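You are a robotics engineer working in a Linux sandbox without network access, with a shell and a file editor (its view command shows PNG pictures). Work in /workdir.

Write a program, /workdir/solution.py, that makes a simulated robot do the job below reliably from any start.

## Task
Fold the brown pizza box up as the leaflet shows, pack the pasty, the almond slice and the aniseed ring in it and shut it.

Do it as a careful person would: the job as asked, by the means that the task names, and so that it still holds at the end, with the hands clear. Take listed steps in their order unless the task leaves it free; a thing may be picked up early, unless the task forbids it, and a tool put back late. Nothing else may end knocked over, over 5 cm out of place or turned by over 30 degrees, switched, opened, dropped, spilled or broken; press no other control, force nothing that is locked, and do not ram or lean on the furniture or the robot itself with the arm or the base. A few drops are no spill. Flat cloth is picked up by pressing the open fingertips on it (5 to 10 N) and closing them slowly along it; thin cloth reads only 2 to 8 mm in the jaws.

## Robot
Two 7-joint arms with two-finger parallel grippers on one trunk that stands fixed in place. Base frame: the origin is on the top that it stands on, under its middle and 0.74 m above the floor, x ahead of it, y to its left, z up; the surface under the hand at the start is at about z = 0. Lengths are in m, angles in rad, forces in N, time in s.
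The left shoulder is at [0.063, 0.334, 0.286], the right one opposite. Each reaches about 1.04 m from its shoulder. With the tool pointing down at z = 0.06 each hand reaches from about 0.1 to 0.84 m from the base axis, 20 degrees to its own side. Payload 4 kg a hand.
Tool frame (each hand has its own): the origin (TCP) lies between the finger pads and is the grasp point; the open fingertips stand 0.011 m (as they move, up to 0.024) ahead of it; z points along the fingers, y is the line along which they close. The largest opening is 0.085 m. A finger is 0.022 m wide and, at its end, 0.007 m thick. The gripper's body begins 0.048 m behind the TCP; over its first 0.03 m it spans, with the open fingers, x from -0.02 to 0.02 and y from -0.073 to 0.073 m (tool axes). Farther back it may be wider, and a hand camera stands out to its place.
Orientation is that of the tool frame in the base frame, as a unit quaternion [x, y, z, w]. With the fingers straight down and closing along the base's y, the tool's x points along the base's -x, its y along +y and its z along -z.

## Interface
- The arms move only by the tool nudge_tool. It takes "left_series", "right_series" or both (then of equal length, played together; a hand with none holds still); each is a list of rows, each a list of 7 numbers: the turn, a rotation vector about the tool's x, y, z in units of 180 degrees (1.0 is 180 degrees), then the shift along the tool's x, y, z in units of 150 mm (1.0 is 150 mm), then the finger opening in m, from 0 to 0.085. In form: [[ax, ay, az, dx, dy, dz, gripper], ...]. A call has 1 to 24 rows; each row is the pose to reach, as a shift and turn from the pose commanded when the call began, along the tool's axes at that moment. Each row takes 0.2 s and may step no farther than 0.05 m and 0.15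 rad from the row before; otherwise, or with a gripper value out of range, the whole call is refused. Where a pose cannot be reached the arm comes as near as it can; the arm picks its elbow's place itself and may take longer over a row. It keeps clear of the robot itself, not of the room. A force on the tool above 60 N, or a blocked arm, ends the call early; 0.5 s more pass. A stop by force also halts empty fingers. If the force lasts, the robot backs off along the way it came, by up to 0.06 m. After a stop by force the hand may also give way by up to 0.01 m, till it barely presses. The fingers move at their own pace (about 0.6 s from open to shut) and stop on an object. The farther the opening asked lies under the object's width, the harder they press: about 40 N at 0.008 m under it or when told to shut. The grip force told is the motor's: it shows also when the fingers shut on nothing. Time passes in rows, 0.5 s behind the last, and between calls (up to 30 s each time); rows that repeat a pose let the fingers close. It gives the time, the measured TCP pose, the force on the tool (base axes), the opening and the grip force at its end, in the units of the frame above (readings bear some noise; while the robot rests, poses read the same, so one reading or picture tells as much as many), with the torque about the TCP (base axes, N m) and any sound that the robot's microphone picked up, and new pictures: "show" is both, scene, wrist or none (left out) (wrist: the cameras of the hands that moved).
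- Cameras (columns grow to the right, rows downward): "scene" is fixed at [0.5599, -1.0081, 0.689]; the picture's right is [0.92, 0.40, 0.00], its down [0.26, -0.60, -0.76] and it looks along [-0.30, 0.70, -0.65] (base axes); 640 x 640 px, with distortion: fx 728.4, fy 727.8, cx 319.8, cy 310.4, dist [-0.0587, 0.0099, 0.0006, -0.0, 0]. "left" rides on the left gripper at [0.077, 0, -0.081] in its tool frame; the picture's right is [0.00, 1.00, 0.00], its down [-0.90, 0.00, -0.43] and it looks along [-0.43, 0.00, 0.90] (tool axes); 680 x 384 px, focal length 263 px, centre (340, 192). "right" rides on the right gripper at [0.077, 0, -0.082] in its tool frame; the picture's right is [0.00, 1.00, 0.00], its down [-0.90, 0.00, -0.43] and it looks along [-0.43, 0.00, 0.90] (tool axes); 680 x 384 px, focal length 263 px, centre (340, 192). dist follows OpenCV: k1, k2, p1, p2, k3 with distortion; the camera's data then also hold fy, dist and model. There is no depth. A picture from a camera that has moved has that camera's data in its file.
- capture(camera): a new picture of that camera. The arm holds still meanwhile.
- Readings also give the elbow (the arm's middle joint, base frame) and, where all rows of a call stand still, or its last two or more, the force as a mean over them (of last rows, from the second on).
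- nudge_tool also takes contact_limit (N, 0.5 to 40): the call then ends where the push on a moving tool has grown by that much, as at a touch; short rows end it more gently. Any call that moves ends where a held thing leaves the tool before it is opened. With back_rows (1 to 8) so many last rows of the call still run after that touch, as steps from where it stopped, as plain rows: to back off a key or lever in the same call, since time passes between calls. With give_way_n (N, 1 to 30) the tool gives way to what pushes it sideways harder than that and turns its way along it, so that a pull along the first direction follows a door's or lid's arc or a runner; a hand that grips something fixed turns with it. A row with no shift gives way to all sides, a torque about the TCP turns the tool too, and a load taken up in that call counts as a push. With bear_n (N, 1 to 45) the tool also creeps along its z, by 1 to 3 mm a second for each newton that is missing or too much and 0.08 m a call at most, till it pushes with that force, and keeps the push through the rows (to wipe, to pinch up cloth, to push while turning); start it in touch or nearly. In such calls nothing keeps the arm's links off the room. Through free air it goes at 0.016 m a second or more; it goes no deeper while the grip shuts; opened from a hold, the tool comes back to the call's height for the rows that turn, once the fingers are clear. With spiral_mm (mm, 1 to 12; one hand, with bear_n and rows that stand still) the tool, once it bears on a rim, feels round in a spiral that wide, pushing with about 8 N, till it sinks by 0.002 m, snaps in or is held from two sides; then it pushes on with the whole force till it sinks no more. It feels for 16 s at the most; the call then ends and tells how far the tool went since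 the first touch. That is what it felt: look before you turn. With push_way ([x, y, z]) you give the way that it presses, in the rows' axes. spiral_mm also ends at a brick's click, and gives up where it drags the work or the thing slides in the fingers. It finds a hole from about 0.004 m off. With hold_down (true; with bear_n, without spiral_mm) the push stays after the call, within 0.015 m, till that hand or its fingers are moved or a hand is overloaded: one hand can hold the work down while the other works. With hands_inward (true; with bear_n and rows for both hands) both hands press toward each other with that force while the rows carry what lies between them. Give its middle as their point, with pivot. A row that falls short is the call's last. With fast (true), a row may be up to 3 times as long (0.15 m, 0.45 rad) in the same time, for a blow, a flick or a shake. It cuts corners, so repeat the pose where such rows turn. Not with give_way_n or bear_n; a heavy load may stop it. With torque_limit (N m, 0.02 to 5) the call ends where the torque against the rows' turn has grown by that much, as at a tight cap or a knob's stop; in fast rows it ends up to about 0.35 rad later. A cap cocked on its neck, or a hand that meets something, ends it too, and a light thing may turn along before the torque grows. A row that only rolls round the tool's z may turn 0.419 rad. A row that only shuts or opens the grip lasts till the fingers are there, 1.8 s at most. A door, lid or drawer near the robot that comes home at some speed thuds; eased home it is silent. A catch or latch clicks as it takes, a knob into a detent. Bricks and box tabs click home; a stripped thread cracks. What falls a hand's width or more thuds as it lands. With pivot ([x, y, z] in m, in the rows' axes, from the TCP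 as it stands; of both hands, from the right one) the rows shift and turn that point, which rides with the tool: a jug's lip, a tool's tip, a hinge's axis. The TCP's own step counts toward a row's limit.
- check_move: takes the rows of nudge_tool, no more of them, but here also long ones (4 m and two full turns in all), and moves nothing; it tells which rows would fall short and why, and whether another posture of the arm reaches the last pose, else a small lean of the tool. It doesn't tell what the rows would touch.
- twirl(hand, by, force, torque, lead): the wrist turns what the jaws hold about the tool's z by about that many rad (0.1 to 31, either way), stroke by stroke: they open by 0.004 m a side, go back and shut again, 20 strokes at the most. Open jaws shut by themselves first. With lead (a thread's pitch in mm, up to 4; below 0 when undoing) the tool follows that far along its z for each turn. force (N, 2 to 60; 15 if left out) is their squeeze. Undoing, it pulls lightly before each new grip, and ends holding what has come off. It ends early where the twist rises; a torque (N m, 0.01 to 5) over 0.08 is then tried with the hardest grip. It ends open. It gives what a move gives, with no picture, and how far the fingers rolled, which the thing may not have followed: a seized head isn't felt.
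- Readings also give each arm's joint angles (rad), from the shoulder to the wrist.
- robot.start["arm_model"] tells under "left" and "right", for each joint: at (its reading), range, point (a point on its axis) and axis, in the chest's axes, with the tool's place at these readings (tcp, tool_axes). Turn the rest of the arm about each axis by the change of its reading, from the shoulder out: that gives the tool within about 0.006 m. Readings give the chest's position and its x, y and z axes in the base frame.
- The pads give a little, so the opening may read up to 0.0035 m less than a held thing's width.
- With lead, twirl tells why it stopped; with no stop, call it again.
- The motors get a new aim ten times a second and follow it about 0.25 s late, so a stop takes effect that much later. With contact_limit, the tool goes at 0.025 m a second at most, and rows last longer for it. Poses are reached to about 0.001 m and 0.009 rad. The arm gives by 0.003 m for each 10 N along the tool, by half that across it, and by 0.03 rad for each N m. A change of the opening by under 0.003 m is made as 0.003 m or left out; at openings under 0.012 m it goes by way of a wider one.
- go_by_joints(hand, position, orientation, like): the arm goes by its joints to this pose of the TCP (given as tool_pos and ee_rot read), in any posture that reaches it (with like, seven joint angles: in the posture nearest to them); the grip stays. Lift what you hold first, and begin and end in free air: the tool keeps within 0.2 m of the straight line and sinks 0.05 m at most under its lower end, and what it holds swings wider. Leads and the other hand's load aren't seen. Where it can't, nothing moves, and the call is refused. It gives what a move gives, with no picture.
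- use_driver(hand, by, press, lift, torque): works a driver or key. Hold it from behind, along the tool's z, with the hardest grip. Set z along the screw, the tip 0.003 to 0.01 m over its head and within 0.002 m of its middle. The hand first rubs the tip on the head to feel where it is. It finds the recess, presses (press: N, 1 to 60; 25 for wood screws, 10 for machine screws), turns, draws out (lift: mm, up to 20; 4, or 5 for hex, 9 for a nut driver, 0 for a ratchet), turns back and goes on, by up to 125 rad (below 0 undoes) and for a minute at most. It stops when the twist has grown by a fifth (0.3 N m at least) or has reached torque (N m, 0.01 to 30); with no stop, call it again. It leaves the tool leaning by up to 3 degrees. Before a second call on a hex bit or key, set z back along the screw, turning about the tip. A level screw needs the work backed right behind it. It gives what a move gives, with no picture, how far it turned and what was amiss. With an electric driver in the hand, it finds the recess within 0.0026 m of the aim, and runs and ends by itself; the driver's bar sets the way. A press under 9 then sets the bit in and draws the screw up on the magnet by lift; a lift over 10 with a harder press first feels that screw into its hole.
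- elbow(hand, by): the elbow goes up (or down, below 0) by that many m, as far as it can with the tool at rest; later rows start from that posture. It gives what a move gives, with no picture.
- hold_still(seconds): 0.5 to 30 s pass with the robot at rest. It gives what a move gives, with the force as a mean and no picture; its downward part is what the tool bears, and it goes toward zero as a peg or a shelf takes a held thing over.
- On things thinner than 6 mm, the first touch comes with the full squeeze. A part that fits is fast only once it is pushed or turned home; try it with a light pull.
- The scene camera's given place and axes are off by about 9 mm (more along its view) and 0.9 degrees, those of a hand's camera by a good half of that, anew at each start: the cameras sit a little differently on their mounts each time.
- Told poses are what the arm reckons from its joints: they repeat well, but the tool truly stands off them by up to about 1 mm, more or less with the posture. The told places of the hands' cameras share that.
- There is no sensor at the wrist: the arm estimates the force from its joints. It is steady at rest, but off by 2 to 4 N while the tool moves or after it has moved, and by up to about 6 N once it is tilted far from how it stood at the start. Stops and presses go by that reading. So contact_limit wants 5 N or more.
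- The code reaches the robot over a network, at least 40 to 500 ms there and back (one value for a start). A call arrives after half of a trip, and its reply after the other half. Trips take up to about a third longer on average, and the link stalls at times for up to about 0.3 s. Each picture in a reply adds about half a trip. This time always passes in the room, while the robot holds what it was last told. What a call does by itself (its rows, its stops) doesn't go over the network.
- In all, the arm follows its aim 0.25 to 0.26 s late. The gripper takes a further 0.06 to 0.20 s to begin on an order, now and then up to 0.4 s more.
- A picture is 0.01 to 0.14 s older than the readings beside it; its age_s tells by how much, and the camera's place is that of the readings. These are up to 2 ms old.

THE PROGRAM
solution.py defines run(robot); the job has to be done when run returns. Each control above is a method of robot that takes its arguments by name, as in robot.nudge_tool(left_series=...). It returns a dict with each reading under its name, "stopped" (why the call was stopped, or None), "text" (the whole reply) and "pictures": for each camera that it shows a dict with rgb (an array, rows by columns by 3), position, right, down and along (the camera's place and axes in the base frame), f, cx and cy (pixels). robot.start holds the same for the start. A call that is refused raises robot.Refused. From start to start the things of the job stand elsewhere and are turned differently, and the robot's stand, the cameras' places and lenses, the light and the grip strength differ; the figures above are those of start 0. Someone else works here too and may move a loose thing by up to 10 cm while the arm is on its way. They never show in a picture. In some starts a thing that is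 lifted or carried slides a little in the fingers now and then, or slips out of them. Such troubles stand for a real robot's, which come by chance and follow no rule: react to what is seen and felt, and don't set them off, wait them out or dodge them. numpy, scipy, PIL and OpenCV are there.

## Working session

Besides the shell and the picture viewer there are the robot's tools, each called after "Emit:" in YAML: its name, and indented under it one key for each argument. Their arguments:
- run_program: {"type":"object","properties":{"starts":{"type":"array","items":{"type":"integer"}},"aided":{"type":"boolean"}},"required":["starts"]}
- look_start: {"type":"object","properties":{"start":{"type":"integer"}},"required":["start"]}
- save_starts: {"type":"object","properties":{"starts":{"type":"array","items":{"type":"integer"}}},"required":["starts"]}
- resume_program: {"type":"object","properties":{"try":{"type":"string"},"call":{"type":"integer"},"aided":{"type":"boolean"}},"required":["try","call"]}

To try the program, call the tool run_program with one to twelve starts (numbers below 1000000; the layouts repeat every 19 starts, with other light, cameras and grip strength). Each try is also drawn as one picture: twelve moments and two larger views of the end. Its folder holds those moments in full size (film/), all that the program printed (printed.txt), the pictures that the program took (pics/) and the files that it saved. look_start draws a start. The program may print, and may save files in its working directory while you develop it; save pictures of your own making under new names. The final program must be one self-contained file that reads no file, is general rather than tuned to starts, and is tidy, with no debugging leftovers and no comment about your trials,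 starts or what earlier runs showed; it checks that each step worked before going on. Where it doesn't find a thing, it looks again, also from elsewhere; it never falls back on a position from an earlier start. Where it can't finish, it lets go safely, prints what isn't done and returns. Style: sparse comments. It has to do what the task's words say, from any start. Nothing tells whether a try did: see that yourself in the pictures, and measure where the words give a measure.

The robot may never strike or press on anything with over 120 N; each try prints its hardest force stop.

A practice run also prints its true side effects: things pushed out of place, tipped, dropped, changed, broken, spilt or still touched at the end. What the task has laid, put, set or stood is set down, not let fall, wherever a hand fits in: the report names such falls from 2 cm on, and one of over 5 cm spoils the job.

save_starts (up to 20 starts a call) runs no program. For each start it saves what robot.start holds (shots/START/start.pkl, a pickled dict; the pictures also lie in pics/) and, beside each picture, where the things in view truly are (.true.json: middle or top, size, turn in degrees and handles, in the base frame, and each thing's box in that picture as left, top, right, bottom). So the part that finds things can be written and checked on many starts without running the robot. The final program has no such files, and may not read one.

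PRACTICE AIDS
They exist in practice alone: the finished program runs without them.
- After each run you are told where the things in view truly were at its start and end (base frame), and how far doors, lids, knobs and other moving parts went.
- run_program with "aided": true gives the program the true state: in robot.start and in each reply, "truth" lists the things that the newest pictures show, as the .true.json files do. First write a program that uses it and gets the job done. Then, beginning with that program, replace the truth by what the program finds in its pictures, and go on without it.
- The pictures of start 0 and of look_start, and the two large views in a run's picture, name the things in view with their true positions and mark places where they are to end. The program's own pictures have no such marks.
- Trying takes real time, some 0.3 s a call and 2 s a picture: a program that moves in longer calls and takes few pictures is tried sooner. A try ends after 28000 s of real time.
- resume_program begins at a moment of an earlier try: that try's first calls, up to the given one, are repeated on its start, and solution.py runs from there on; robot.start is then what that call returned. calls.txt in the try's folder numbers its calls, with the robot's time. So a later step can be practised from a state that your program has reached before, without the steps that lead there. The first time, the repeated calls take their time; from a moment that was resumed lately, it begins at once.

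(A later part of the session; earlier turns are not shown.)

```bash
cd /workdir; cat src/45_steps.py src/50_plan.py
```

```text
# ---------------------------------------------------------------- the leaflet's steps

# One hand makes one of the moves, the other one of the helps. The box passes through the stages,
# and afterwards the sums of the named folds have to lie in the wanted ranges.
Step = namedtuple('Step', 'name moves helps stages wanted clicks', defaults=[0])
SIDES = {1: 'right', -1: 'left'}
HINGED_LID = ('back wall', 'lid')
WINGS = [('right wing',), ('left wing',)]
ROLLED = dict.fromkeys(['front wall', 'rim', 'inner wall', 'right front ear', 'left front ear',
                        'right side', 'left side'], 90)


def floor_holds(*force):
    return holds((0, 0), (25, 50), np.array(force, float))


def lid_holds():
    return holds((0, 215), (35, 40), -42 * Z)


def fold_side(side, folds):
    name, ears = SIDES[side] + ' side', {f'{SIDES[side]} {end} ear': -35 for end in ('front', 'back')}
    return Step('fold up the ' + name, creases(name, 36.5, (0, -25, 25, -50, 50), 153, 18, 7),
                floor_holds(7 * side, 0, -35), [folds | {name: 90} | ears], {(name,): (80, 105)})


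def fold_ear(side, end, folds):
    name = SIDES[side] + (' back ear' if end > 0 else ' front ear')
    return Step('turn in the ' + name, ear_tucks(side, end), floor_holds(0, 0, -22),
                [folds | {name: 86}], {(name,): (55, 125)})


def fold_front(folds):
    moves = [Move(roll_front(0, camera_side, lean), EASY - abs(lean))
             for lean in (0, 10, -10, 18, -18) for camera_side in (0, 180)]
    return Step('roll in the front wall', moves, floor_holds(0, -3, -35),
                [folds | {'front wall': 60}, folds | ROLLED], {('front wall',): (75, 110)})


def lock_front(folds):
    moves = [Move(press_rim(down(camera_side) @ turn(Y, lean)), EASY - abs(lean) / 2)
             for lean in (0, 15, -15, 30, -30) for camera_side in (0, 180)]
    return Step('click the tabs home', moves, floor_holds(0, 0, -15), [folds | ROLLED], {}, clicks=2)


def loosen_lid(folds):
    moves = [Move(prise_lid(along, camera_side, lean), EASY - 0.7 * abs(lean))
             for lean in (0, 12, -12, 24, -24) for along in (0, 35, -35) for camera_side in (0, 180)]
    return Step('lift the lid off the table', moves, floor_holds(0, 0, -25),
                [folds | {'lid': 45}, folds | {'back wall': 1, 'lid': 13}], {HINGED_LID: (7.5, 90)})


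def fold_back_wall(folds):
    last = folds.get('flap', 0) > 45
    moves = [Move(raise_lid(folds['back wall'], folds['lid'], LID + (1.4 if last else FLAP),
                            camera_side, lean, 7 if last else 1), EASY - abs(lean) / 4)
             for lean in (0, 25, -25) for camera_side in (0, 180, 90)]
    stages = [folds | dict(zip(HINGED_LID, angles)) for angles in ((0, 30), (0, 60), (90, 45), (38, 35))]
    return Step('fold up the back wall', moves, floor_holds(0, 0, -25), stages,
                {('back wall',): (22, 90), HINGED_LID: (50, 110)})


def lay_lid_back(folds):
    moves = [Move(lay_back(folds['back wall'], folds['lid'], turn(X, -tilt) @ turn(Y, lean) @ down(roll)),
                  EASY) for tilt in (0, 20) for lean in (0, 25, -25) for roll in (0, 180, -90)]
    return Step('lay the lid back', moves, floor_holds(0, 0, -25),
                [folds, folds | {'back wall': 3, 'lid': 13}], {HINGED_LID: (0, 28)})


def fold_wing(side, folds):
    name = SIDES[side] + ' wing'
    return Step('crease the ' + name, creases(name, 28.5, (265, 228, 190), 100, 9, 0.5), lid_holds(),
                [folds | {name: 53}], {(name,): (30, 110)})


def fold_flap(folds):
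    return Step('fold in the flap', creases('flap', FLAP, (0, -35, 35), 160, 9, 6), lid_holds(),
                [folds | {'flap': 94}], {('flap',): (80, 120)})


def lower_lid(folds):
    moves, helps = ([Move(carry_lid(side, folds['back wall'], folds['lid'], folds[name + ' wing'],
                                    camera_side, tilt), EASY - abs(tilt + 15) / 8)
                     for tilt in (-15, 0, -30, 15, -45, 28, -60) for camera_side in (0, 180)]
                    for side, name in SIDES.items())
    stages = [folds | {'back wall': 60, 'lid': 40},
              folds | {'back wall': 82, 'lid': 69, 'right wing': 87, 'left wing': 87}]
    return Step('lead the wings into the box', moves, helps, stages,
                {HINGED_LID: (132, 190)} | dict.fromkeys(WINGS, (70, 120)))


def shut_lid(folds):
    leans = [(0, 0)] + [(tilt, toward) for tilt in (18, 35) for toward in range(0, 181, 45)]
    moves = [Move(press_lid(down(roll, tilt, toward)), EASY - tilt / 10)
             for tilt, toward in leans for roll in (0, 90, 180, -90)]
    return Step('press the lid shut', moves, [], [folds | {'back wall': 90, 'lid': 91}],
                {HINGED_LID: (176, 190)})


# The steps within a list may be taken in any order.
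FOLDING = [[partial(fold_side, side) for side in SIDES],
           [partial(fold_ear, side, end) for end in (1, -1) for side in SIDES],
           [fold_front], [lock_front], [loosen_lid], [fold_back_wall], [lay_lid_back],
           [partial(fold_wing, side) for side in SIDES] + [fold_flap], [fold_back_wall]]
SHUTTING = [[lower_lid], [shut_lid]]


# ---------------------------------------------------------------- planning

Part = namedtuple('Part', 'arm ways joints number', defaults=[0])
CHANCE = np.random.default_rng(0)
GRIP_ON_TABLE = 1300  # N mm; a greater twist turns the held box


class Room:
    """The table and what stands on it."""

    def __init__(self, table, board, leaflet):
        self.table, self.board, self.leaflet = table, board, leaflet
        self.edges = spatial.ConvexHull(table).equations
        heading = leaflet[2] + wrap(cv2.minAreaRect(np.float32(table))[2] - leaflet[2], 45)
        back = max((table @ ray(heading + 90)).max(), leaflet[:2] @ ray(heading + 90) + 96)
        self.wall = Solid(on_table([*(back + 500) * ray(heading + 90), heading]), (3000, 500, 3000))

    @property
    def things(self):
        return [board_solid(self.board), leaflet_solid(self.leaflet), self.wall]

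    @property
    def solids(self):
        return self.things + ROBOT_BODY

    def inside(self, points):
        """How far points lie inside the table's edge."""
        return -(points[..., :2] @ self.edges[:, :2].T + self.edges[:, 2]).max(-1)


def key_ways(ways):
    """The few waypoints that span a move."""
    marks = np.array([np.r_[way.at, way.at - HAND * way.pose[:3, 2]] for way in ways])
    keys = [int(marks[:, 2].argmin())]
    while (distance := norm(marks[:, None] - marks[keys]).min(1)).max() > 45:
        keys.append(int(distance.argmax()))
    return [ways[i] for i in keys]


def move_room(arm, move, frames, room):
    """How many mm an arm has to spare in a move, for each pose of the box."""
    spare = np.full(len(frames), move.merit, np.float32)
    for way in key_ways(move.ways):
        fit = np.flatnonzero(spare > 0)
        if not fit.size:
            break
        joints, left = arm.posture(frames[fit] @ way.pose)
        if way.at[2] < 1:
            left = np.minimum(left, room.inside(carried(frames[fit], way.at[None])[:, 0]) - 8)
        if (near := left > 0).any():
            left[near] = np.minimum(left[near], clearance(*arm.balls(joints[near], way.gap), room.solids))
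        spare[fit] = np.minimum(spare[fit], left)
    return spare


def holds_still(ways):
    return ways[-1].force.any()


def hands_apart(step):
    """The room between the hands for each pair of a move and a help."""
    def balls(ways):
        centres, radii = zip(*(hand_balls(way.pose, way.gap) for way in ways))
        return np.array(centres), radii[0]

    if not holds_still(step.helps[0].ways):
        helps = [balls(move.ways) for move in step.helps]
        return np.array([[apart(own, other).min() for other in helps]
                         for own in (balls(move.ways) for move in step.moves)])
    held = balls([move.ways[-1] for move in step.helps])
    pressed = dict.fromkeys(HINGED_LID, 0) if step.helps[0].ways[-1].at[1] > HALF_DEPTH else {}
    raised = [solid for folds in step.stages for solid in box_solids(folds | pressed) if solid.pose[2, 3] > 8]
    free = 3 * clearance(*held, raised) + 6
    pivots = np.array([move.ways[-1].at for move in step.helps])
    twists = [np.max([abs(np.cross(way.at - pivots, way.force)[:, 2]) for way in move.ways], 0) for move in step.moves]
    return np.array([np.min([free, (GRIP_ON_TABLE - twist) / 20,
                             *(apart(held, hand_balls(way.pose, way.gap)) for way in key_ways(move.ways))], 0)
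                     for move, twist in zip(step.moves, twists)])


def step_room(step, arms, frames, room):
    """The room for a step by working arm, move, help and pose of the box."""
    points = np.vstack([box_edges(folds) for folds in step.stages])
    card = np.float32(2 * clearance(carried(frames, points[points[:, 2] > 6]), 0, room.solids) + 4)
    between = np.float32(hands_apart(step) if step.helps else np.full((len(step.moves), 1), EASY))
    spare = np.zeros((2, *between.shape, len(frames)), np.float32)
    for i, arm in enumerate(arms):
        moves = np.minimum([move_room(arm, move, frames, room) for move in step.moves], card)
        fit = moves.max(0) > 0
        for j in np.flatnonzero(between.max(0) > 0):
            helps = move_room(arms[1 - i], step.helps[j], frames[fit], room) if step.helps else EASY
            spare[i, :, j][:, fit] = np.minimum(np.minimum(moves[:, fit], helps), between[:, j, None])
    return spare


def trace(arm, ways, frame, solids):
    """An arm's part in a step, its balls along the way, and the room that it truly has."""
    poses = [frame @ way.pose for way in ways]
    passed = arm.follow(arm.posture(poses[0])[0], poses)
    centres, radii = zip(*(arm.balls(joints, way.gap) for joints, way in zip(passed, ways)))
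    balls = np.array(centres), radii[0]
    return Part(arm, ways, passed[0]), balls, np.minimum(joint_room(passed), clearance(*balls, solids))


def plan_step(step, arms, frame, room, least):
    """The parts of the arms in a step, or None where it leaves too little room."""
    def travel(arm, moves):
        firsts = frame @ np.array([move.ways[0].pose for move in moves] or [np.eye(4)])
        return abs(arm.posture(firsts)[0] - arm.joints).max(1) * bool(moves)

    @cache
    def traced(i, helping, k):
        part, *rest = trace(arms[i], (step.helps if helping else step.moves)[k].ways, frame, room.solids)
        return part._replace(number=k), *rest

    spare = step_room(step, arms, frame[None], room)[..., 0]
    cost = 1.5 * np.array([travel(arms[i], step.moves)[:, None] + travel(arms[1 - i], step.helps) for i in (0, 1)])
    best, plan = -np.inf, None
    for i, m, h in sorted(np.argwhere(spare >= least).tolist(), key=lambda at: (cost - spare)[tuple(at)]):
        if spare[i, m, h] - cost[i, m, h] <= best:
            break
        parts, balls, left = zip(*[traced(i, False, m)] + [traced(1 - i, True, h) for _ in step.helps[:1]])
        left = min(spare[i, m, h], *map(min, left))
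        if step.helps:
            others = balls[1][0][[0, -1], None] if holds_still(parts[1].ways) else balls[1][0]
            left = min(left, apart(balls[0], (others, balls[1][1])).min() + 3)
        if left >= least - 3 and left - cost[i, m, h] > best:
            best, plan = left - cost[i, m, h], parts
    return plan


def slides_from(place, folds, room):
    """A grid of places, the cost of sliding the box to each, and each one's forerunner."""
    grid = grid_around(place, (420, 750, 96), (15, 15, 6))
    places = grid.reshape(-1, 3)
    start, points = len(places) // 2, box_edges(folds)
    spare = room.inside(places) - 90
    for some in np.array_split(np.union1d(np.flatnonzero(spare > 0), start), 20):
        moved = carried(on_table(places[some]), points)
        spare[some] = np.min([spare[some], clearance(moved, 0, room.things),
                              clearance(moved[:, points[:, 2] > 6], -5, ROBOT_BODY)], axis=0)
    free = spare >= min(3, spare[start])
    toll = 1 + np.maximum(12 - spare, 0) / 2
    number = np.pad(np.where(free, np.arange(len(places)), -1).reshape(grid.shape[:3]), 1, constant_values=-1)
    links = np.hstack([[number.ravel(), np.roll(number, shift, (0, 1, 2)).ravel()]
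                       for shift in itertools.product((-1, 0, 1), repeat=3) if shift > (0, 0, 0)])
    a, b = links[:, links.min(0) >= 0]
    lengths = norm((places[a] - places[b]) * [1, 1, 2.5]) * (toll[a] + toll[b]) / 2
    cost, before = sparse.csgraph.dijkstra(sparse.csr_matrix((lengths, (a, b)), (len(places),) * 2),
                                           False, start, True)
    return places, np.where(spare > 5, cost, np.inf), before


def way_to(end, before):
    way = [end]
    while before[way[-1]] >= 0:
        way.append(before[way[-1]])
    return way[::-1]


def plan_hold(places, folds, arms, room):
    """The hold on a wall that takes the box through most of some places, and through how many."""
    walls = [((side * 86, y), 90) for side, name in SIDES.items() for y in (0, 50, -50) if folds[name + ' side'] > 75]
    walls += [((x, -88), 0) for x in (0, 45, -45) if folds['inner wall'] > 75]
    grips = [Move(grip_wall(at, down(side + flip) @ turn(Y, lean)), EASY - abs(lean) / 5)
             for at, side in walls for flip in (0, 180) for lean in (0, 20, -20, 35, -35)]
    raised = [solid for solid in box_solids(folds) if solid.pose[2, 3] > 45]
    frames, options = on_table(places), []
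    for arm, grip in itertools.product(arms, grips):
        if all(clearance(*hand_balls(way.pose, way.gap), raised) > 8 for way in grip.ways):
            spare = np.minimum.accumulate(move_room(arm, grip, frames, room))
            options += [(int((spare > 4).sum()), spare[spare > 4][-1], arm, grip)] if spare[1] > 4 else []
    best = 1, np.inf, None
    for count, spare, arm, grip in sorted(options, key=lambda option: option[:2], reverse=True)[:12]:
        above, grasp = grip.ways
        ways = [moved(above, frames[0]), *(moved(grasp, frame) for frame in frames[:count])]
        part, _, left = trace(arm, ways, np.eye(4), room.solids)
        count = int((np.minimum.accumulate(left) > 2).sum()) - 1
        spare = min(spare, left[:count + 1].min(initial=EASY)) - abs(part.joints - arm.joints).max()
        best = max(best, (count, spare, part), key=lambda option: option[:2])
    return best[2], best[0]


def plan_slide(merit, suits, place, folds, arms, room):
    """The way to a place of great merit that suits and that the hands can take the box to, or None."""
    def can_slide(way):
        part, count = plan_hold(way, folds, arms, room)
        return part and (count == len(way) or can_slide(way[count - 1:]))

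    places, cost, before = slides_from(place, folds, room)
    picks = np.argsort(CHANCE.random(len(cost)) * (60 + cost) ** 1.5)[:min(1500, np.isfinite(cost).sum())]
    worth = merit(places[picks]) - cost[picks] / 80
    for end in picks[np.argsort(-worth)[:min(40, np.isfinite(worth).sum())]]:
        way = places[way_to(end, before)]
        if len(way) > 1 and suits(places[end]) and can_slide(way):
            return way
    return None


def room_ahead(groups, folds, arms, room, least, places):
    """The merit of places, by how many of the next steps have room there and how much."""
    done, tightest = np.zeros(len(places)), np.full(len(places), float(EASY))
    alive = np.arange(len(places))
    for group in groups:
        if not alive.size:
            break
        whole = np.ones(len(alive), bool)
        for make in group:
            step = make(folds)
            folds = step.stages[-1]
            spare = step_room(step, arms, on_table(places[alive]), room).max((0, 1, 2))
            fit = spare >= least
            done[alive[fit]] += 1
            tightest[alive[fit]] = np.minimum(tightest[alive], spare)[fit]
            whole &= fit
        alive = alive[whole]
    return np.where(done > 0, tightest + 4 * done, -np.inf)


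def finger_prints(gap, thickness):
    """Points round the two fingers."""
    return np.vstack([rectangle(11, thickness / 2, 9, 5) + side * (gap + thickness) / 2 * Y for side in (-1, 1)])


def room_beside(points, foods):
    """How far the nearest of some points is from the pastries at their places."""
    least = np.full(points.shape[:-2], np.inf)
    for food, place in foods.items():
        edges = spatial.ConvexHull(carried(on_table(place), food.outline(0))[:, :2]).equations
        least = np.minimum(least, (points[..., :2] @ edges[:, :2].T + edges[:, 2]).max(-1).min(-1))
    return least


def free_slot(food, angle, packed):
    """Where in the box the hand has room to lay a pastry down, as near to its own spot as can be."""
    spots = grid_around((0, 4, 0), (60, 60, 90), (3, 3, 90)).reshape(-1, 3)
    points = carried(on_table(spots), np.vstack([
        *(food.outline(0) @ turn(Z, angle + flip) for flip in (0, 180)), finger_prints(food.width(angle) + 8, 12)]))
    spare = np.minimum(room_beside(points, packed), 79 - abs(points[..., :2] - (0, 4)).max((1, 2)))
    crosswise = np.where(spots[:, 2], food.width(angle + 90) + 5, food.width(angle))
    return spots[(40 * np.minimum(spare, 3) - norm(spots[:, :2] - food.slot) - crosswise).argmax()]


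def grips_on(food, loose):
    """The roomiest turns and openings with which the fingertips fit round a pastry."""
    others = {other: place for other, place in loose.items() if other != food}
    for extra in (28, 20, 14, 10, 7):
        gaps = {angle: food.width(angle) + extra for angle in food.turns}
        if grips := [(angle, gap) for angle, gap in gaps.items() if gap <= 85 and extra / 3 < room_beside(
                carried(on_table(loose[food] + (0, 0, angle)), finger_prints(gap, 7)), others)]:
            return grips
    return []


def plan_carry(food, loose, level, packed, box, arms, solids):
    """An arm's way down to a pastry, low over the box's wall and down to a free spot, or None."""
    def in_box(spot):
        return np.r_[(on_table(box) @ [*spot[:2], 0, 1])[:2], box[2] + spot[2]]

    moves = []
    for angle, gap in grips_on(food, loose):
        start, end = loose[food] + (0, 0, angle), in_box(free_slot(food, angle, packed))
        vias = [in_box((*via, 0)) for via in ((0, -60), (170, -40), (-170, -40), (0, -190), (240, 60), (-240, 60))]
        twists = [wrap(end[2] - start[2] + flip) for flip in (0, 180)]
        moves += [Move(carry_food(start, via, end, twist, lean, level, food.width(angle), gap),
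                       EASY - abs(lean) / 2 - abs(twist) / 60 - norm(np.array([start, end])[:, :2] - via[:2]).sum() / 150)
                  for lean in (0, 12, -12, 24, -24) for via in vias for twist in twists]
    if not moves:
        return None
    spare = []
    for arm in arms:
        joints, left = arm.posture(np.array([[way.pose for way in move.ways] for move in moves]))
        left = np.minimum(left, clearance(*arm.balls(joints, food.width(0)), solids)).min(1)
        spare.append(np.minimum(left, [max(4, move.merit) for move in moves]))
    for i, m in sorted(np.argwhere(np.array(spare) > 2).tolist(), key=lambda at: -spare[at[0]][at[1]]):
        part, _, left = trace(arms[i], moves[m].ways, np.eye(4), solids)
        if left.min() > 2:
            return part
    return None


def plan_route(arm, goal, gap, solids, other):
    """Joint targets that take an arm to a posture through free air, or None."""
    def room_at(joints):
        balls = arm.balls(joints, gap)
        return np.stack([clearance(*balls, solids), apart(balls, other)], -1)

    if room_at(goal)[1] < -4:
        return None
    ends = np.array([arm.joints, goal])
    lifted = np.vstack([arm.posture(shifted(arm.links(ends)[2], rise * Z), ends)[0] for rise in (60, 140, 260)])
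    mixed = ends[0] + CHANCE.random((120, 7)) * (ends[1] - ends[0]) + CHANCE.normal(
        [0, -0.25, 0, 0, 0, 0, 0], [0.3, 0.25, 0, 0.35, 0.1, 0.4, 0.1], (120, 7))
    nodes = np.vstack([lifted, arm.rest, mixed])
    nodes = np.vstack([ends, nodes[np.minimum(joint_room(nodes), room_at(nodes).min(1)) > 15]])
    needed = np.minimum(room_at(nodes) - 2, 15)
    spans = abs(nodes[:, None] - nodes).max(-1) + 0.5
    while len(way := way_to(1, sparse.csgraph.dijkstra(spans, False, 0, True)[1])) > 1:
        for a, b in zip(way, way[1:]):
            if (room_at(np.linspace(nodes[a], nodes[b], int(25 * spans[a, b]))) < needed[[a, b]].min(0)).any():
                spans[a, b] = spans[b, a] = 0
                break
        else:
            return nodes[way[1:]]
    return None
```

```bash
cd /workdir; cat src/60_see.py src/70_rig.py
```

```text
# ---------------------------------------------------------------- seeing

TABLE_COLOUR = np.float32([75, 100, 125])


class View:
    """A picture, sorted by colour, and where it was taken from."""

    def __init__(self, camera, picture, mounts):
        self.camera, self.mounts = camera, mounts
        self.told = pose_of(np.array(picture['position']) * 1000,
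                            np.column_stack([picture[axis] for axis in ('right', 'down', 'along')]))
        self.focal = np.array([picture['f'], picture.get('fy', picture['f'])])
        self.centre = np.array([picture['cx'], picture['cy']]) - 0.5
        self.distortion = picture.get('dist')
        colours = np.float32(picture['rgb']) + 6
        bluish = (colours[..., 2] > 1.25 * colours[..., 0]) & (colours[..., 1] > 40)
        if bluish.mean() > 0.005:
            colours *= TABLE_COLOUR / np.median(colours[bluish], axis=0)
        red, green, blue = np.moveaxis(colours, -1, 0)
        self.warmth, self.light = (red - blue) / (red + blue), (red + green + blue) / 3
        warmth, light = (cv2.GaussianBlur(image, (0, 0), 0.8) for image in (self.warmth, self.light))
        light[self.cover(solid_corners(solid, 0) for solid in ROBOT_BODY)] = 0
        self.blue, self.brown = (light > 30) & (warmth < -0.12), (light > 30) & (warmth > 0.11)
        self.card = self.brown & (warmth < 0.27)
        self.white = (light > 110) & (abs(warmth) < 0.09)
        self.crust = np.interp(warmth, [0.24, 0.31], [0, 1]) * np.interp(warmth * light, [18, 40], [0, 1])
        self.icing = np.interp(abs(warmth - 0.02), [0.07, 0.14], [1, 0]) * np.interp(light, [80, 140], [0, 1])

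    @property
    def pose(self):
        mount = self.mounts[self.camera]
        return self.told @ pose_of(mount[:3], Rotation.from_rotvec(np.radians(mount[3:])).as_matrix())

    def pixels(self, points):
        pose = self.pose
        local = (points - pose[:3, 3]) @ pose[:3, :3]
        slope = np.clip(local[..., :2] / np.maximum(local[..., 2:], 1), -60, 60)
        if self.distortion is not None:
            k1, k2, p1, p2, k3 = self.distortion
            square = np.minimum((slope ** 2).sum(-1, keepdims=True), 1)
            slope = (slope * (1 + square * (k1 + square * (k2 + square * k3)) + 2 * slope @ [[p2], [p1]])
                     + square * [p2, p1])
        return slope * self.focal + self.centre

    def cover(self, bodies):
        """The pixels covered by convex bodies, each given by its corners."""
        mask, pose = np.zeros(self.warmth.shape, np.uint8), self.pose
        for corners in bodies:
            depth = (corners - pose[:3, 3]) @ pose[:3, 2:3] - 10
            ahead, behind = np.nonzero((depth > 0) & (depth.T < 0))
            cuts = (corners[behind] * depth[ahead] - corners[ahead] * depth[behind]) / (depth[ahead] - depth[behind])
            if len(corners := np.vstack([corners[depth[:, 0] > 0], cuts])):
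                cv2.fillConvexPoly(mask, cv2.convexHull(np.int32(16 * self.pixels(corners))), 1, shift=4)
        return mask > 0

    def over_table(self, room, margin):
        """The pixels that look at the table, past the leaflet and the robot."""
        rows, columns = np.indices(self.warmth.shape)
        rays = np.dstack([(np.dstack([columns, rows]) - self.centre) / self.focal, 1 + 0 * rows]) @ self.pose[:3, :3].T
        ground = self.pose[:3, 3] + rays * self.pose[2, 3] / np.maximum(-rays[..., 2:], 0.01)
        return (room.inside(ground) > margin) & ~self.cover(
            solid_corners(solid, 8) for solid in [leaflet_solid(room.leaflet), *ROBOT_BODY])

    def card_on_table(self, room):
        return self.card & self.over_table(room, 15) & ~self.cover([solid_corners(board_solid(room.board), 8)])


def sample(image, pixels, order=0):
    return ndimage.map_coordinates(image, [pixels[..., 1], pixels[..., 0]], np.float32, order)


def grid_around(place, reach, steps):
    axes = [centre + step * np.arange(-(far // step), far // step + 1)
            for centre, far, step in zip(place, reach, steps)]
    return np.stack(np.meshgrid(*axes, indexing='ij'), -1)


def search(near, reach, probes):
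    """The place where the points that go with a thing collect the most from their images."""
    def collect(grid):
        return np.array([sum(sample(image, view.pixels(carried(on_table(places), points))).mean(-1)
                             for view, image, points in probes) for places in grid])

    def narrow(place, steps):
        grid = grid_around(place, 1.7 * steps, steps / 3)
        scores = collect(grid[None])[0]
        best = grid[scores >= scores.max() - 1e-6]
        place = best[norm(best - np.median(best, 0)).argmin()]
        return narrow(place, steps / 3) if steps[0] > 2 else (place, scores.max())

    steps = np.divide(reach, 18)
    grid = grid_around(near, reach, steps)
    scores = ndimage.gaussian_filter(collect(grid), 0.5)
    peaks = scores == ndimage.maximum_filter(scores, 5)
    return max((narrow(place, steps) for place in grid[peaks][np.argsort(-scores[peaks])[:6]]),
               key=lambda found: found[1])


def box_cover(view, place, folds):
    return view.cover(carried(on_table(place), corners) for corners in box_corners(folds).values())


def search_box(views, near, reach, folds):
    corners = box_corners(folds)
    card = np.vstack([0.8 * c[:len(c) // 2] + 0.2 * c.mean(0) for c in corners.values()])
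    hull = cv2.convexHull(np.float32(np.vstack(list(corners.values()))[:, :2]))[:, 0]
    beside = np.array([[*(p + 28 * p / norm(p)), 0] for a, b in zip(hull, np.roll(hull, 1, 0))
                       for p in np.linspace(a, b, int(norm(b - a) / 50) + 1, endpoint=False)])
    return search(near, reach, [probe for view in views for probe in (
        (view, 1.0 * view.card - view.blue, card), (view, 1.0 * view.blue - view.card, beside))])[0]


def search_board(views, near, reach, place, folds):
    probes = []
    for view in views:
        box = box_cover(view, place, folds)
        wood, ground = 1.0 * (view.brown & ~box), 1.0 * (view.blue | box & view.brown)
        probes += [(view, wood - ground - view.white, rectangle(52, 124, 12, 30)),
                   (view, ground - wood, rectangle(65, 138, 6, 30))]
    return search(near, (reach, reach, 90), probes)


def search_food(view, food, near, reach, level, room):
    """Where a pastry lies at a level near a point, or None."""
    image = (getattr(view, food.colour) - 0.5) * view.over_table(room, -25)
    probes = [(view, sign * image, food.outline(-sign * margin) + level * Z) for sign in (1, -1) for margin in (2, 7)]
    place, score = search((*near[:2], 0), (reach, reach, 180), probes)
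    return place if score > 1.2 else None


def search_room(views, place):
    """The table's outline, the board and the leaflet, seen round the flat blank."""
    cells = grid_around(place * [1, 1, 0], (1200, 1200, 0), (6, 6, 1))[:, :, 0]
    votes = sum(sample(1.0 * view.blue - view.brown, view.pixels(cells)) for view in views if view.camera != 'scene')
    blue = ndimage.binary_opening(votes > 0, iterations=3)
    patches = ndimage.label(blue | (norm(cells[..., :2] - place[:2]) < 250))[0]
    top = cells[blue & (patches == patches[len(cells) // 2, len(cells) // 2])]
    if len(top) < 3000:
        return None
    table = cv2.approxPolyDP(cv2.convexHull(np.float32(top[:, :2])), 6, True)[:, 0]
    face = leaflet_solid((0, 0, 0)).pose @ pose_of(-100 * Y, turn(X, 90))
    probes = []
    for view in views:
        ground = 1.0 * (view.blue | box_cover(view, place, {}) & view.brown)
        probes += [(view, image, carried(face, np.vstack([rectangle(210 + m, 148 + m, 0, 70) for m in margins])))
                   for image, margins in ((view.white - 2 * ground, (-8, -30)), (ground - view.white / 2, (8, 30)))]
    leaflet, leaflet_score = search(place, (600, 600, 180), probes)
    board, board_score = search_board(views, place, 600, place, {})
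    return Room(np.float64(table), board, leaflet) if min(board_score, leaflet_score) > 0.8 else None


def outline_marks(view, place, folds, reach):
    """Points of the box's silhouette, each with the card's edge seen near it and its normal."""
    poses = {name: on_table(place) @ pose for name, pose in panel_poses(folds).items()}
    bodies = {name: carried(pose, prism(PANELS[name].outline, CARD)) for name, pose in poses.items()}
    covered = view.cover(bodies.values())
    offsets = np.arange(-reach - 2.5, reach + 3, 0.5)
    marks = []
    for name, pose in poses.items():
        eye = (view.pose[:3, 3] - pose[:3, 3]) @ pose[:3, :3]
        outline = PANELS[name].outline
        for a, b in zip(outline, np.roll(outline, -1, 0)):
            count, along = int(norm(b - a) / 4) - 1, np.r_[b - a, 0] / norm(b - a)
            if count < 1:
                continue
            facing = (eye[:2] - a) @ [along[1], -along[0]] > 0
            points = np.c_[np.linspace(a, b, count + 2)[1:-1], np.full(count, CARD * (facing != (eye[2] > 0)))]
            pixels = view.pixels(carried(pose, points))
            normals = (view.pixels(carried(pose, points + along)) - pixels)[:, ::-1] * [1, -1]
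            outward = np.sign(((pixels - view.pixels(bodies[name].mean(0))) * normals).sum(1))
            normals *= (outward / (norm(normals) + 1e-9))[:, None]
            line = pixels[:, None] + offsets[:, None] * normals[:, None]
            warmth = sample(view.warmth, line, 1)
            fall = (warmth[:, 4:-6] - warmth[:, 6:-4]) * (
                sample(view.brown, line[:, :-10]) * sample(view.blue, line[:, 10:]))
            for i in np.flatnonzero((fall.max(1) > 0.06) & (sample(covered, pixels + 3.5 * normals) == 0)):
                k = fall[i].argmax()
                ramp = warmth[i, k:k + 11]
                share = np.clip((ramp - ramp[-1]) / max(ramp[0] - ramp[-1], 0.1), 0, 1)
                marks.append((name, points[i], line[i, k] + (share.sum() - 0.5) / 2 * normals[i], normals[i]))
    return marks


def fit_box(views, place, folds, doubts, cameras=(), reaches=(12, 6, 3)):
    """Fits the place, the doubtful folds and the named cameras' mounts to the box's outline.

    Gives the place, the folds and the doubt that is left about the place.
    """
    mounts, order = views[0].mounts, list(PANELS)
    guess = np.r_[place, [folds.get(name, 0) for name in doubts], np.zeros(6 * len(cameras))]
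    spread = np.r_[20, 20, 10, list(doubts.values()), [5, 5, 5, 0.6, 0.6, 0.6] * len(cameras)]

    def unpack(values):
        mounts.update(zip(cameras, values[3 + len(doubts):].reshape(-1, 6)))
        return values[:3], {**folds, **dict(zip(doubts, values[3:]))}

    def misses(values):
        place, folds = unpack(values)
        poses = on_table(place) @ np.array(list(panel_poses(folds).values()))
        miss = np.concatenate([[]] + [
            ((view.pixels(carried(poses[panels], points[:, None])[:, 0]) - edges) * normals).sum(1)
            for view, panels, points, edges, normals in found])
        return np.r_[np.sign(miss) * np.sqrt(np.log1p((4 * miss / reach) ** 2)), (values - guess) / spread]

    values = guess
    for reach in reaches:
        found = []
        for view in views:
            if marks := outline_marks(view, *unpack(values), reach):
                names, *rest = zip(*marks)
                found.append((view, [order.index(name) for name in names], *map(np.array, rest)))
        result = optimize.least_squares(misses, values, x_scale=spread, max_nfev=25, ftol=1e-4)
        values = result.x
    left = np.sqrt(np.diag(np.linalg.inv(result.jac.T @ result.jac)))
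    return *unpack(values), max(left[0], left[1], 3 * left[2])


def fit_blank(views, near):
    """Fits the flat blank, which looks much the same end for end, and the cameras' mounts."""
    def fitted(guess):
        place, _, doubt = fit_box(views, guess, {}, {}, list(views[0].mounts), (16, 8, 4))
        return misfit(views, place, {}), doubt, place

    place = search_box(views, near, (300, 300, 180), {})
    turned = search_box(views, place + (*157 * ray(place[2] + 90), 180), (50, 50, 20), {})
    return fitted(min(place, turned, key=lambda guess: fitted(guess)[0]))


def scan_folds(views, place, folds, groups, room):
    """Tries groups of folds over their whole range, for what covers the card and no table."""
    evidence = [1.0 * view.card_on_table(room) - view.blue for view in views]
    for names in [*groups] * min(len(groups), 2):
        ranges = [range(0, 91, 15) if name == 'back wall' else range(-42 if 'ear' in name else 0, 120, 6)
                  for name in names]
        angles = np.array([[folds[name] for name in names], *itertools.product(*ranges)])
        scores = np.array([sum(image[box_cover(view, place, folds | dict(zip(names, some)))].sum()
                               for view, image in zip(views, evidence)) for some in angles])
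        bias = (2 + 0.0003 * np.ptp(scores)) * norm(angles - angles[0])
        folds = folds | dict(zip(names, angles[(scores - bias).argmax()]))
    return folds


def misfit(views, place, folds, room=None):
    """The table seen within the box's outline and the card seen beside it, as a share of the box."""
    wrong = right = 0
    for view in views:
        covered = box_cover(view, place, folds)
        right += view.brown[covered].sum()
        wrong += view.blue[ndimage.binary_erosion(covered, iterations=4)].sum()
        if room:
            wrong += view.card_on_table(room)[~ndimage.binary_dilation(covered, iterations=4)].sum()
    return wrong / right if right else np.inf


# ---------------------------------------------------------------- the robot

TABLE_TOP = Solid(pose_of(-500 * Z, np.eye(3)), (3000, 3000, 500))


class Rig:
    """Moves the arms and takes the pictures."""

    def __init__(self, robot):
        self.robot = robot
        self.arms = [Arm(name, robot.start) for name in ('left', 'right')]
        self.mounts = {camera: np.zeros(6) for camera in ('left', 'right', 'scene')}
        self.clicks = 0

    def other(self, arm):
        return self.arms[arm is self.arms[0]]

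    def views(self, *cameras):
        places = {arm.name: {'position': (arm.pose @ [*CAMERA, 1])[:3] / 1000} for arm in self.arms}
        return [View(camera, self.robot.capture(camera=camera)['pictures'][camera] | places.get(camera, {}),
                     self.mounts) for camera in cameras or self.mounts]

    def note(self, reply):
        self.clicks += sum(line.count('click') for line in re.findall('heard:.*', reply['text']))
        for arm in self.arms:
            arm.read(reply)
            if reply['stopped'] or arm.name + ' hand out of reach' in reply['text']:
                arm.aim = arm.pose
        return reply

    def play(self, tracks, frame=np.eye(4), stride=30, carrying=False, **options):
        """Takes one or both arms through waypoints, which are given in a frame."""
        now = {arm: (arm.aim, arm.gap) for arm in self.arms}
        rows = []
        for ways in zip(*tracks.values()):
            legs = {}
            for arm, way in zip(tracks, ways):
                way = moved(way, frame)
                start, end = now[arm][0], arm.loaded(way.pose, way.force, way.at)
                twist = Rotation.from_matrix(start[:3, :3].T @ end[:3, :3]).as_rotvec()
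                legs[arm] = start, (end - start)[:3, 3], twist, way.gap
            count = 1 + int(max(max(norm(shift) / stride, norm(twist) / 0.12) for _, shift, twist, _ in legs.values()))
            for part in np.arange(1, count + 1) / count:
                for arm, (start, shift, twist, gap) in legs.items():
                    axes = start[:3, :3] @ Rotation.from_rotvec(part * twist).as_matrix()
                    now = now | {arm: (pose_of(start[:3, 3] + part * shift, axes), gap)}
                rows.append(now)
            rows += [now] * round(5 * ways[0].pause)
        while rows:
            batch, rows = rows[:24], rows[24:]
            reply = self.send(batch, [arm for arm in self.arms if arm in tracks or arm.aim is not now[arm][0]], options)
            if 'held thing left' in (reply['stopped'] or ''):
                if carrying:
                    raise Failed('a pastry slipped from the fingers')
                rows = batch[int(re.search(r'row (\d+)', reply['stopped'])[1]) - 1:] + rows
            elif reply['stopped'] or 'out of reach' in reply['text']:
                raise Failed(reply['stopped'] or re.search('.*out of reach.*', reply['text'])[0])

    def feel_through(self, arm, ways, frame):
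        while ways:
            count = next((i + 1 for i, way in enumerate(ways) if way.check), len(ways))
            self.play({arm: ways[:count]}, frame)
            way, ways = moved(ways[count - 1], frame), ways[count:]
            if way.check == 'grip':
                opening = np.inf
                while arm.opening < opening - 0.5:
                    opening = arm.opening
                    self.play({arm: [way]})
            elif way.check:
                along = way.force / norm(way.force)
                farther = ((arm.pose @ np.linalg.inv(way.pose) @ [*way.at, 1])[:3] - way.at) @ along
                frame = shifted(frame, np.clip(farther if way.check == 'touch' else -farther, -5, 5) * along)

    def send(self, rows, arms, options):
        series = {}
        for arm in arms:
            changes = np.linalg.inv(arm.aim) @ [row[arm][0] for row in rows]
            series[arm.name + '_series'] = np.c_[
                Rotation.from_matrix(changes[:, :3, :3]).as_rotvec() / np.pi, changes[:, :3, 3] / 150,
                [np.clip(row[arm][1], 0, 85) / 1000 for row in rows]].tolist()
        reply = self.robot.nudge_tool(**series, **options)
        for arm in arms:
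            arm.aim, arm.gap = rows[-1][arm]
        return self.note(reply)

    def nudge(self, arm, by=(0, 0, 0), gap=None, **options):
        way = Way(shifted(arm.aim, by), arm.gap if gap is None else gap)
        self.play({arm: [way]}, **options)

    def let_go(self):
        """Takes the load off both hands, frees the fingers and lifts them."""
        self.play({arm: [Way(arm.pose, arm.gap)] for arm in self.arms})
        for arm in sorted(self.arms, key=lambda arm: -arm.pose[2, 3]):
            if arm.opening > 1.5 and arm.squeeze > 1:
                self.nudge(arm, gap=min(85, arm.opening + 12))
            if arm.pose[2, 3] < 100:
                self.nudge(arm, (100 - arm.pose[2, 3]) * Z)

    def grip_gently(self, arm, width):
        """Shuts the fingers bit by bit, each time from a wider gap, till they just hold."""
        for gap in np.arange(width, width - 10, -0.7):
            self.play({arm: [Way(arm.aim, gap + 5), Way(arm.aim, gap, pause=0.6)]})
            if arm.squeeze > 2.9:
                return
        raise Failed('there is nothing between the fingers')

    def swing(self, arm, joints):
        pose = arm.links(joints)[2]
        reply = self.robot.go_by_joints(
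            hand=arm.name, position=(pose[:3, 3] / 1000).tolist(), like=(joints * arm.signs).tolist(),
            orientation=Rotation.from_matrix(pose[:3, :3]).as_quat().tolist())
        arm.aim = pose
        if self.note(reply)['stopped']:
            raise Failed(reply['stopped'])

    def travel(self, arm, joints, gap, solids):
        """Takes one arm to a posture if a way is free, and tells whether it did."""
        if gap < arm.gap:
            self.nudge(arm, gap=gap)
        if arm.opening > arm.gap + 2 and arm.squeeze > 2:
            self.nudge(arm, gap=85)
            self.nudge(arm, 50 * Z)
        other = self.other(arm)
        route = plan_route(arm, joints, arm.gap, solids + [TABLE_TOP], other.balls(other.joints, other.gap))
        if route is None:
            return False
        try:
            for target in route:
                if abs(arm.links(target)[2] - arm.aim).max() > 0.02 or abs(target - arm.joints).max() > 0.25:
                    self.swing(arm, target)
        except self.robot.Refused:
            return False
        if gap != arm.gap:
            self.nudge(arm, gap=gap)
        return True

    def bring(self, goals, solids):
        """Takes arms to their postures and gaps; one that has no goal goes to rest."""
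        waiting = {arm: (arm.rest, arm.gap) for arm in self.arms if arm not in goals} | goals
        for attempt in range(5):
            waiting = {arm: goal for arm, goal in waiting.items() if not self.travel(arm, *goal, solids)}
            if not waiting:
                return
            if attempt:
                other = self.other(next(iter(waiting)))
                waiting.setdefault(other, (other.joints, other.gap))
                self.travel(other, other.rest, other.gap, solids)
        raise Failed('the arms find no free way')
```

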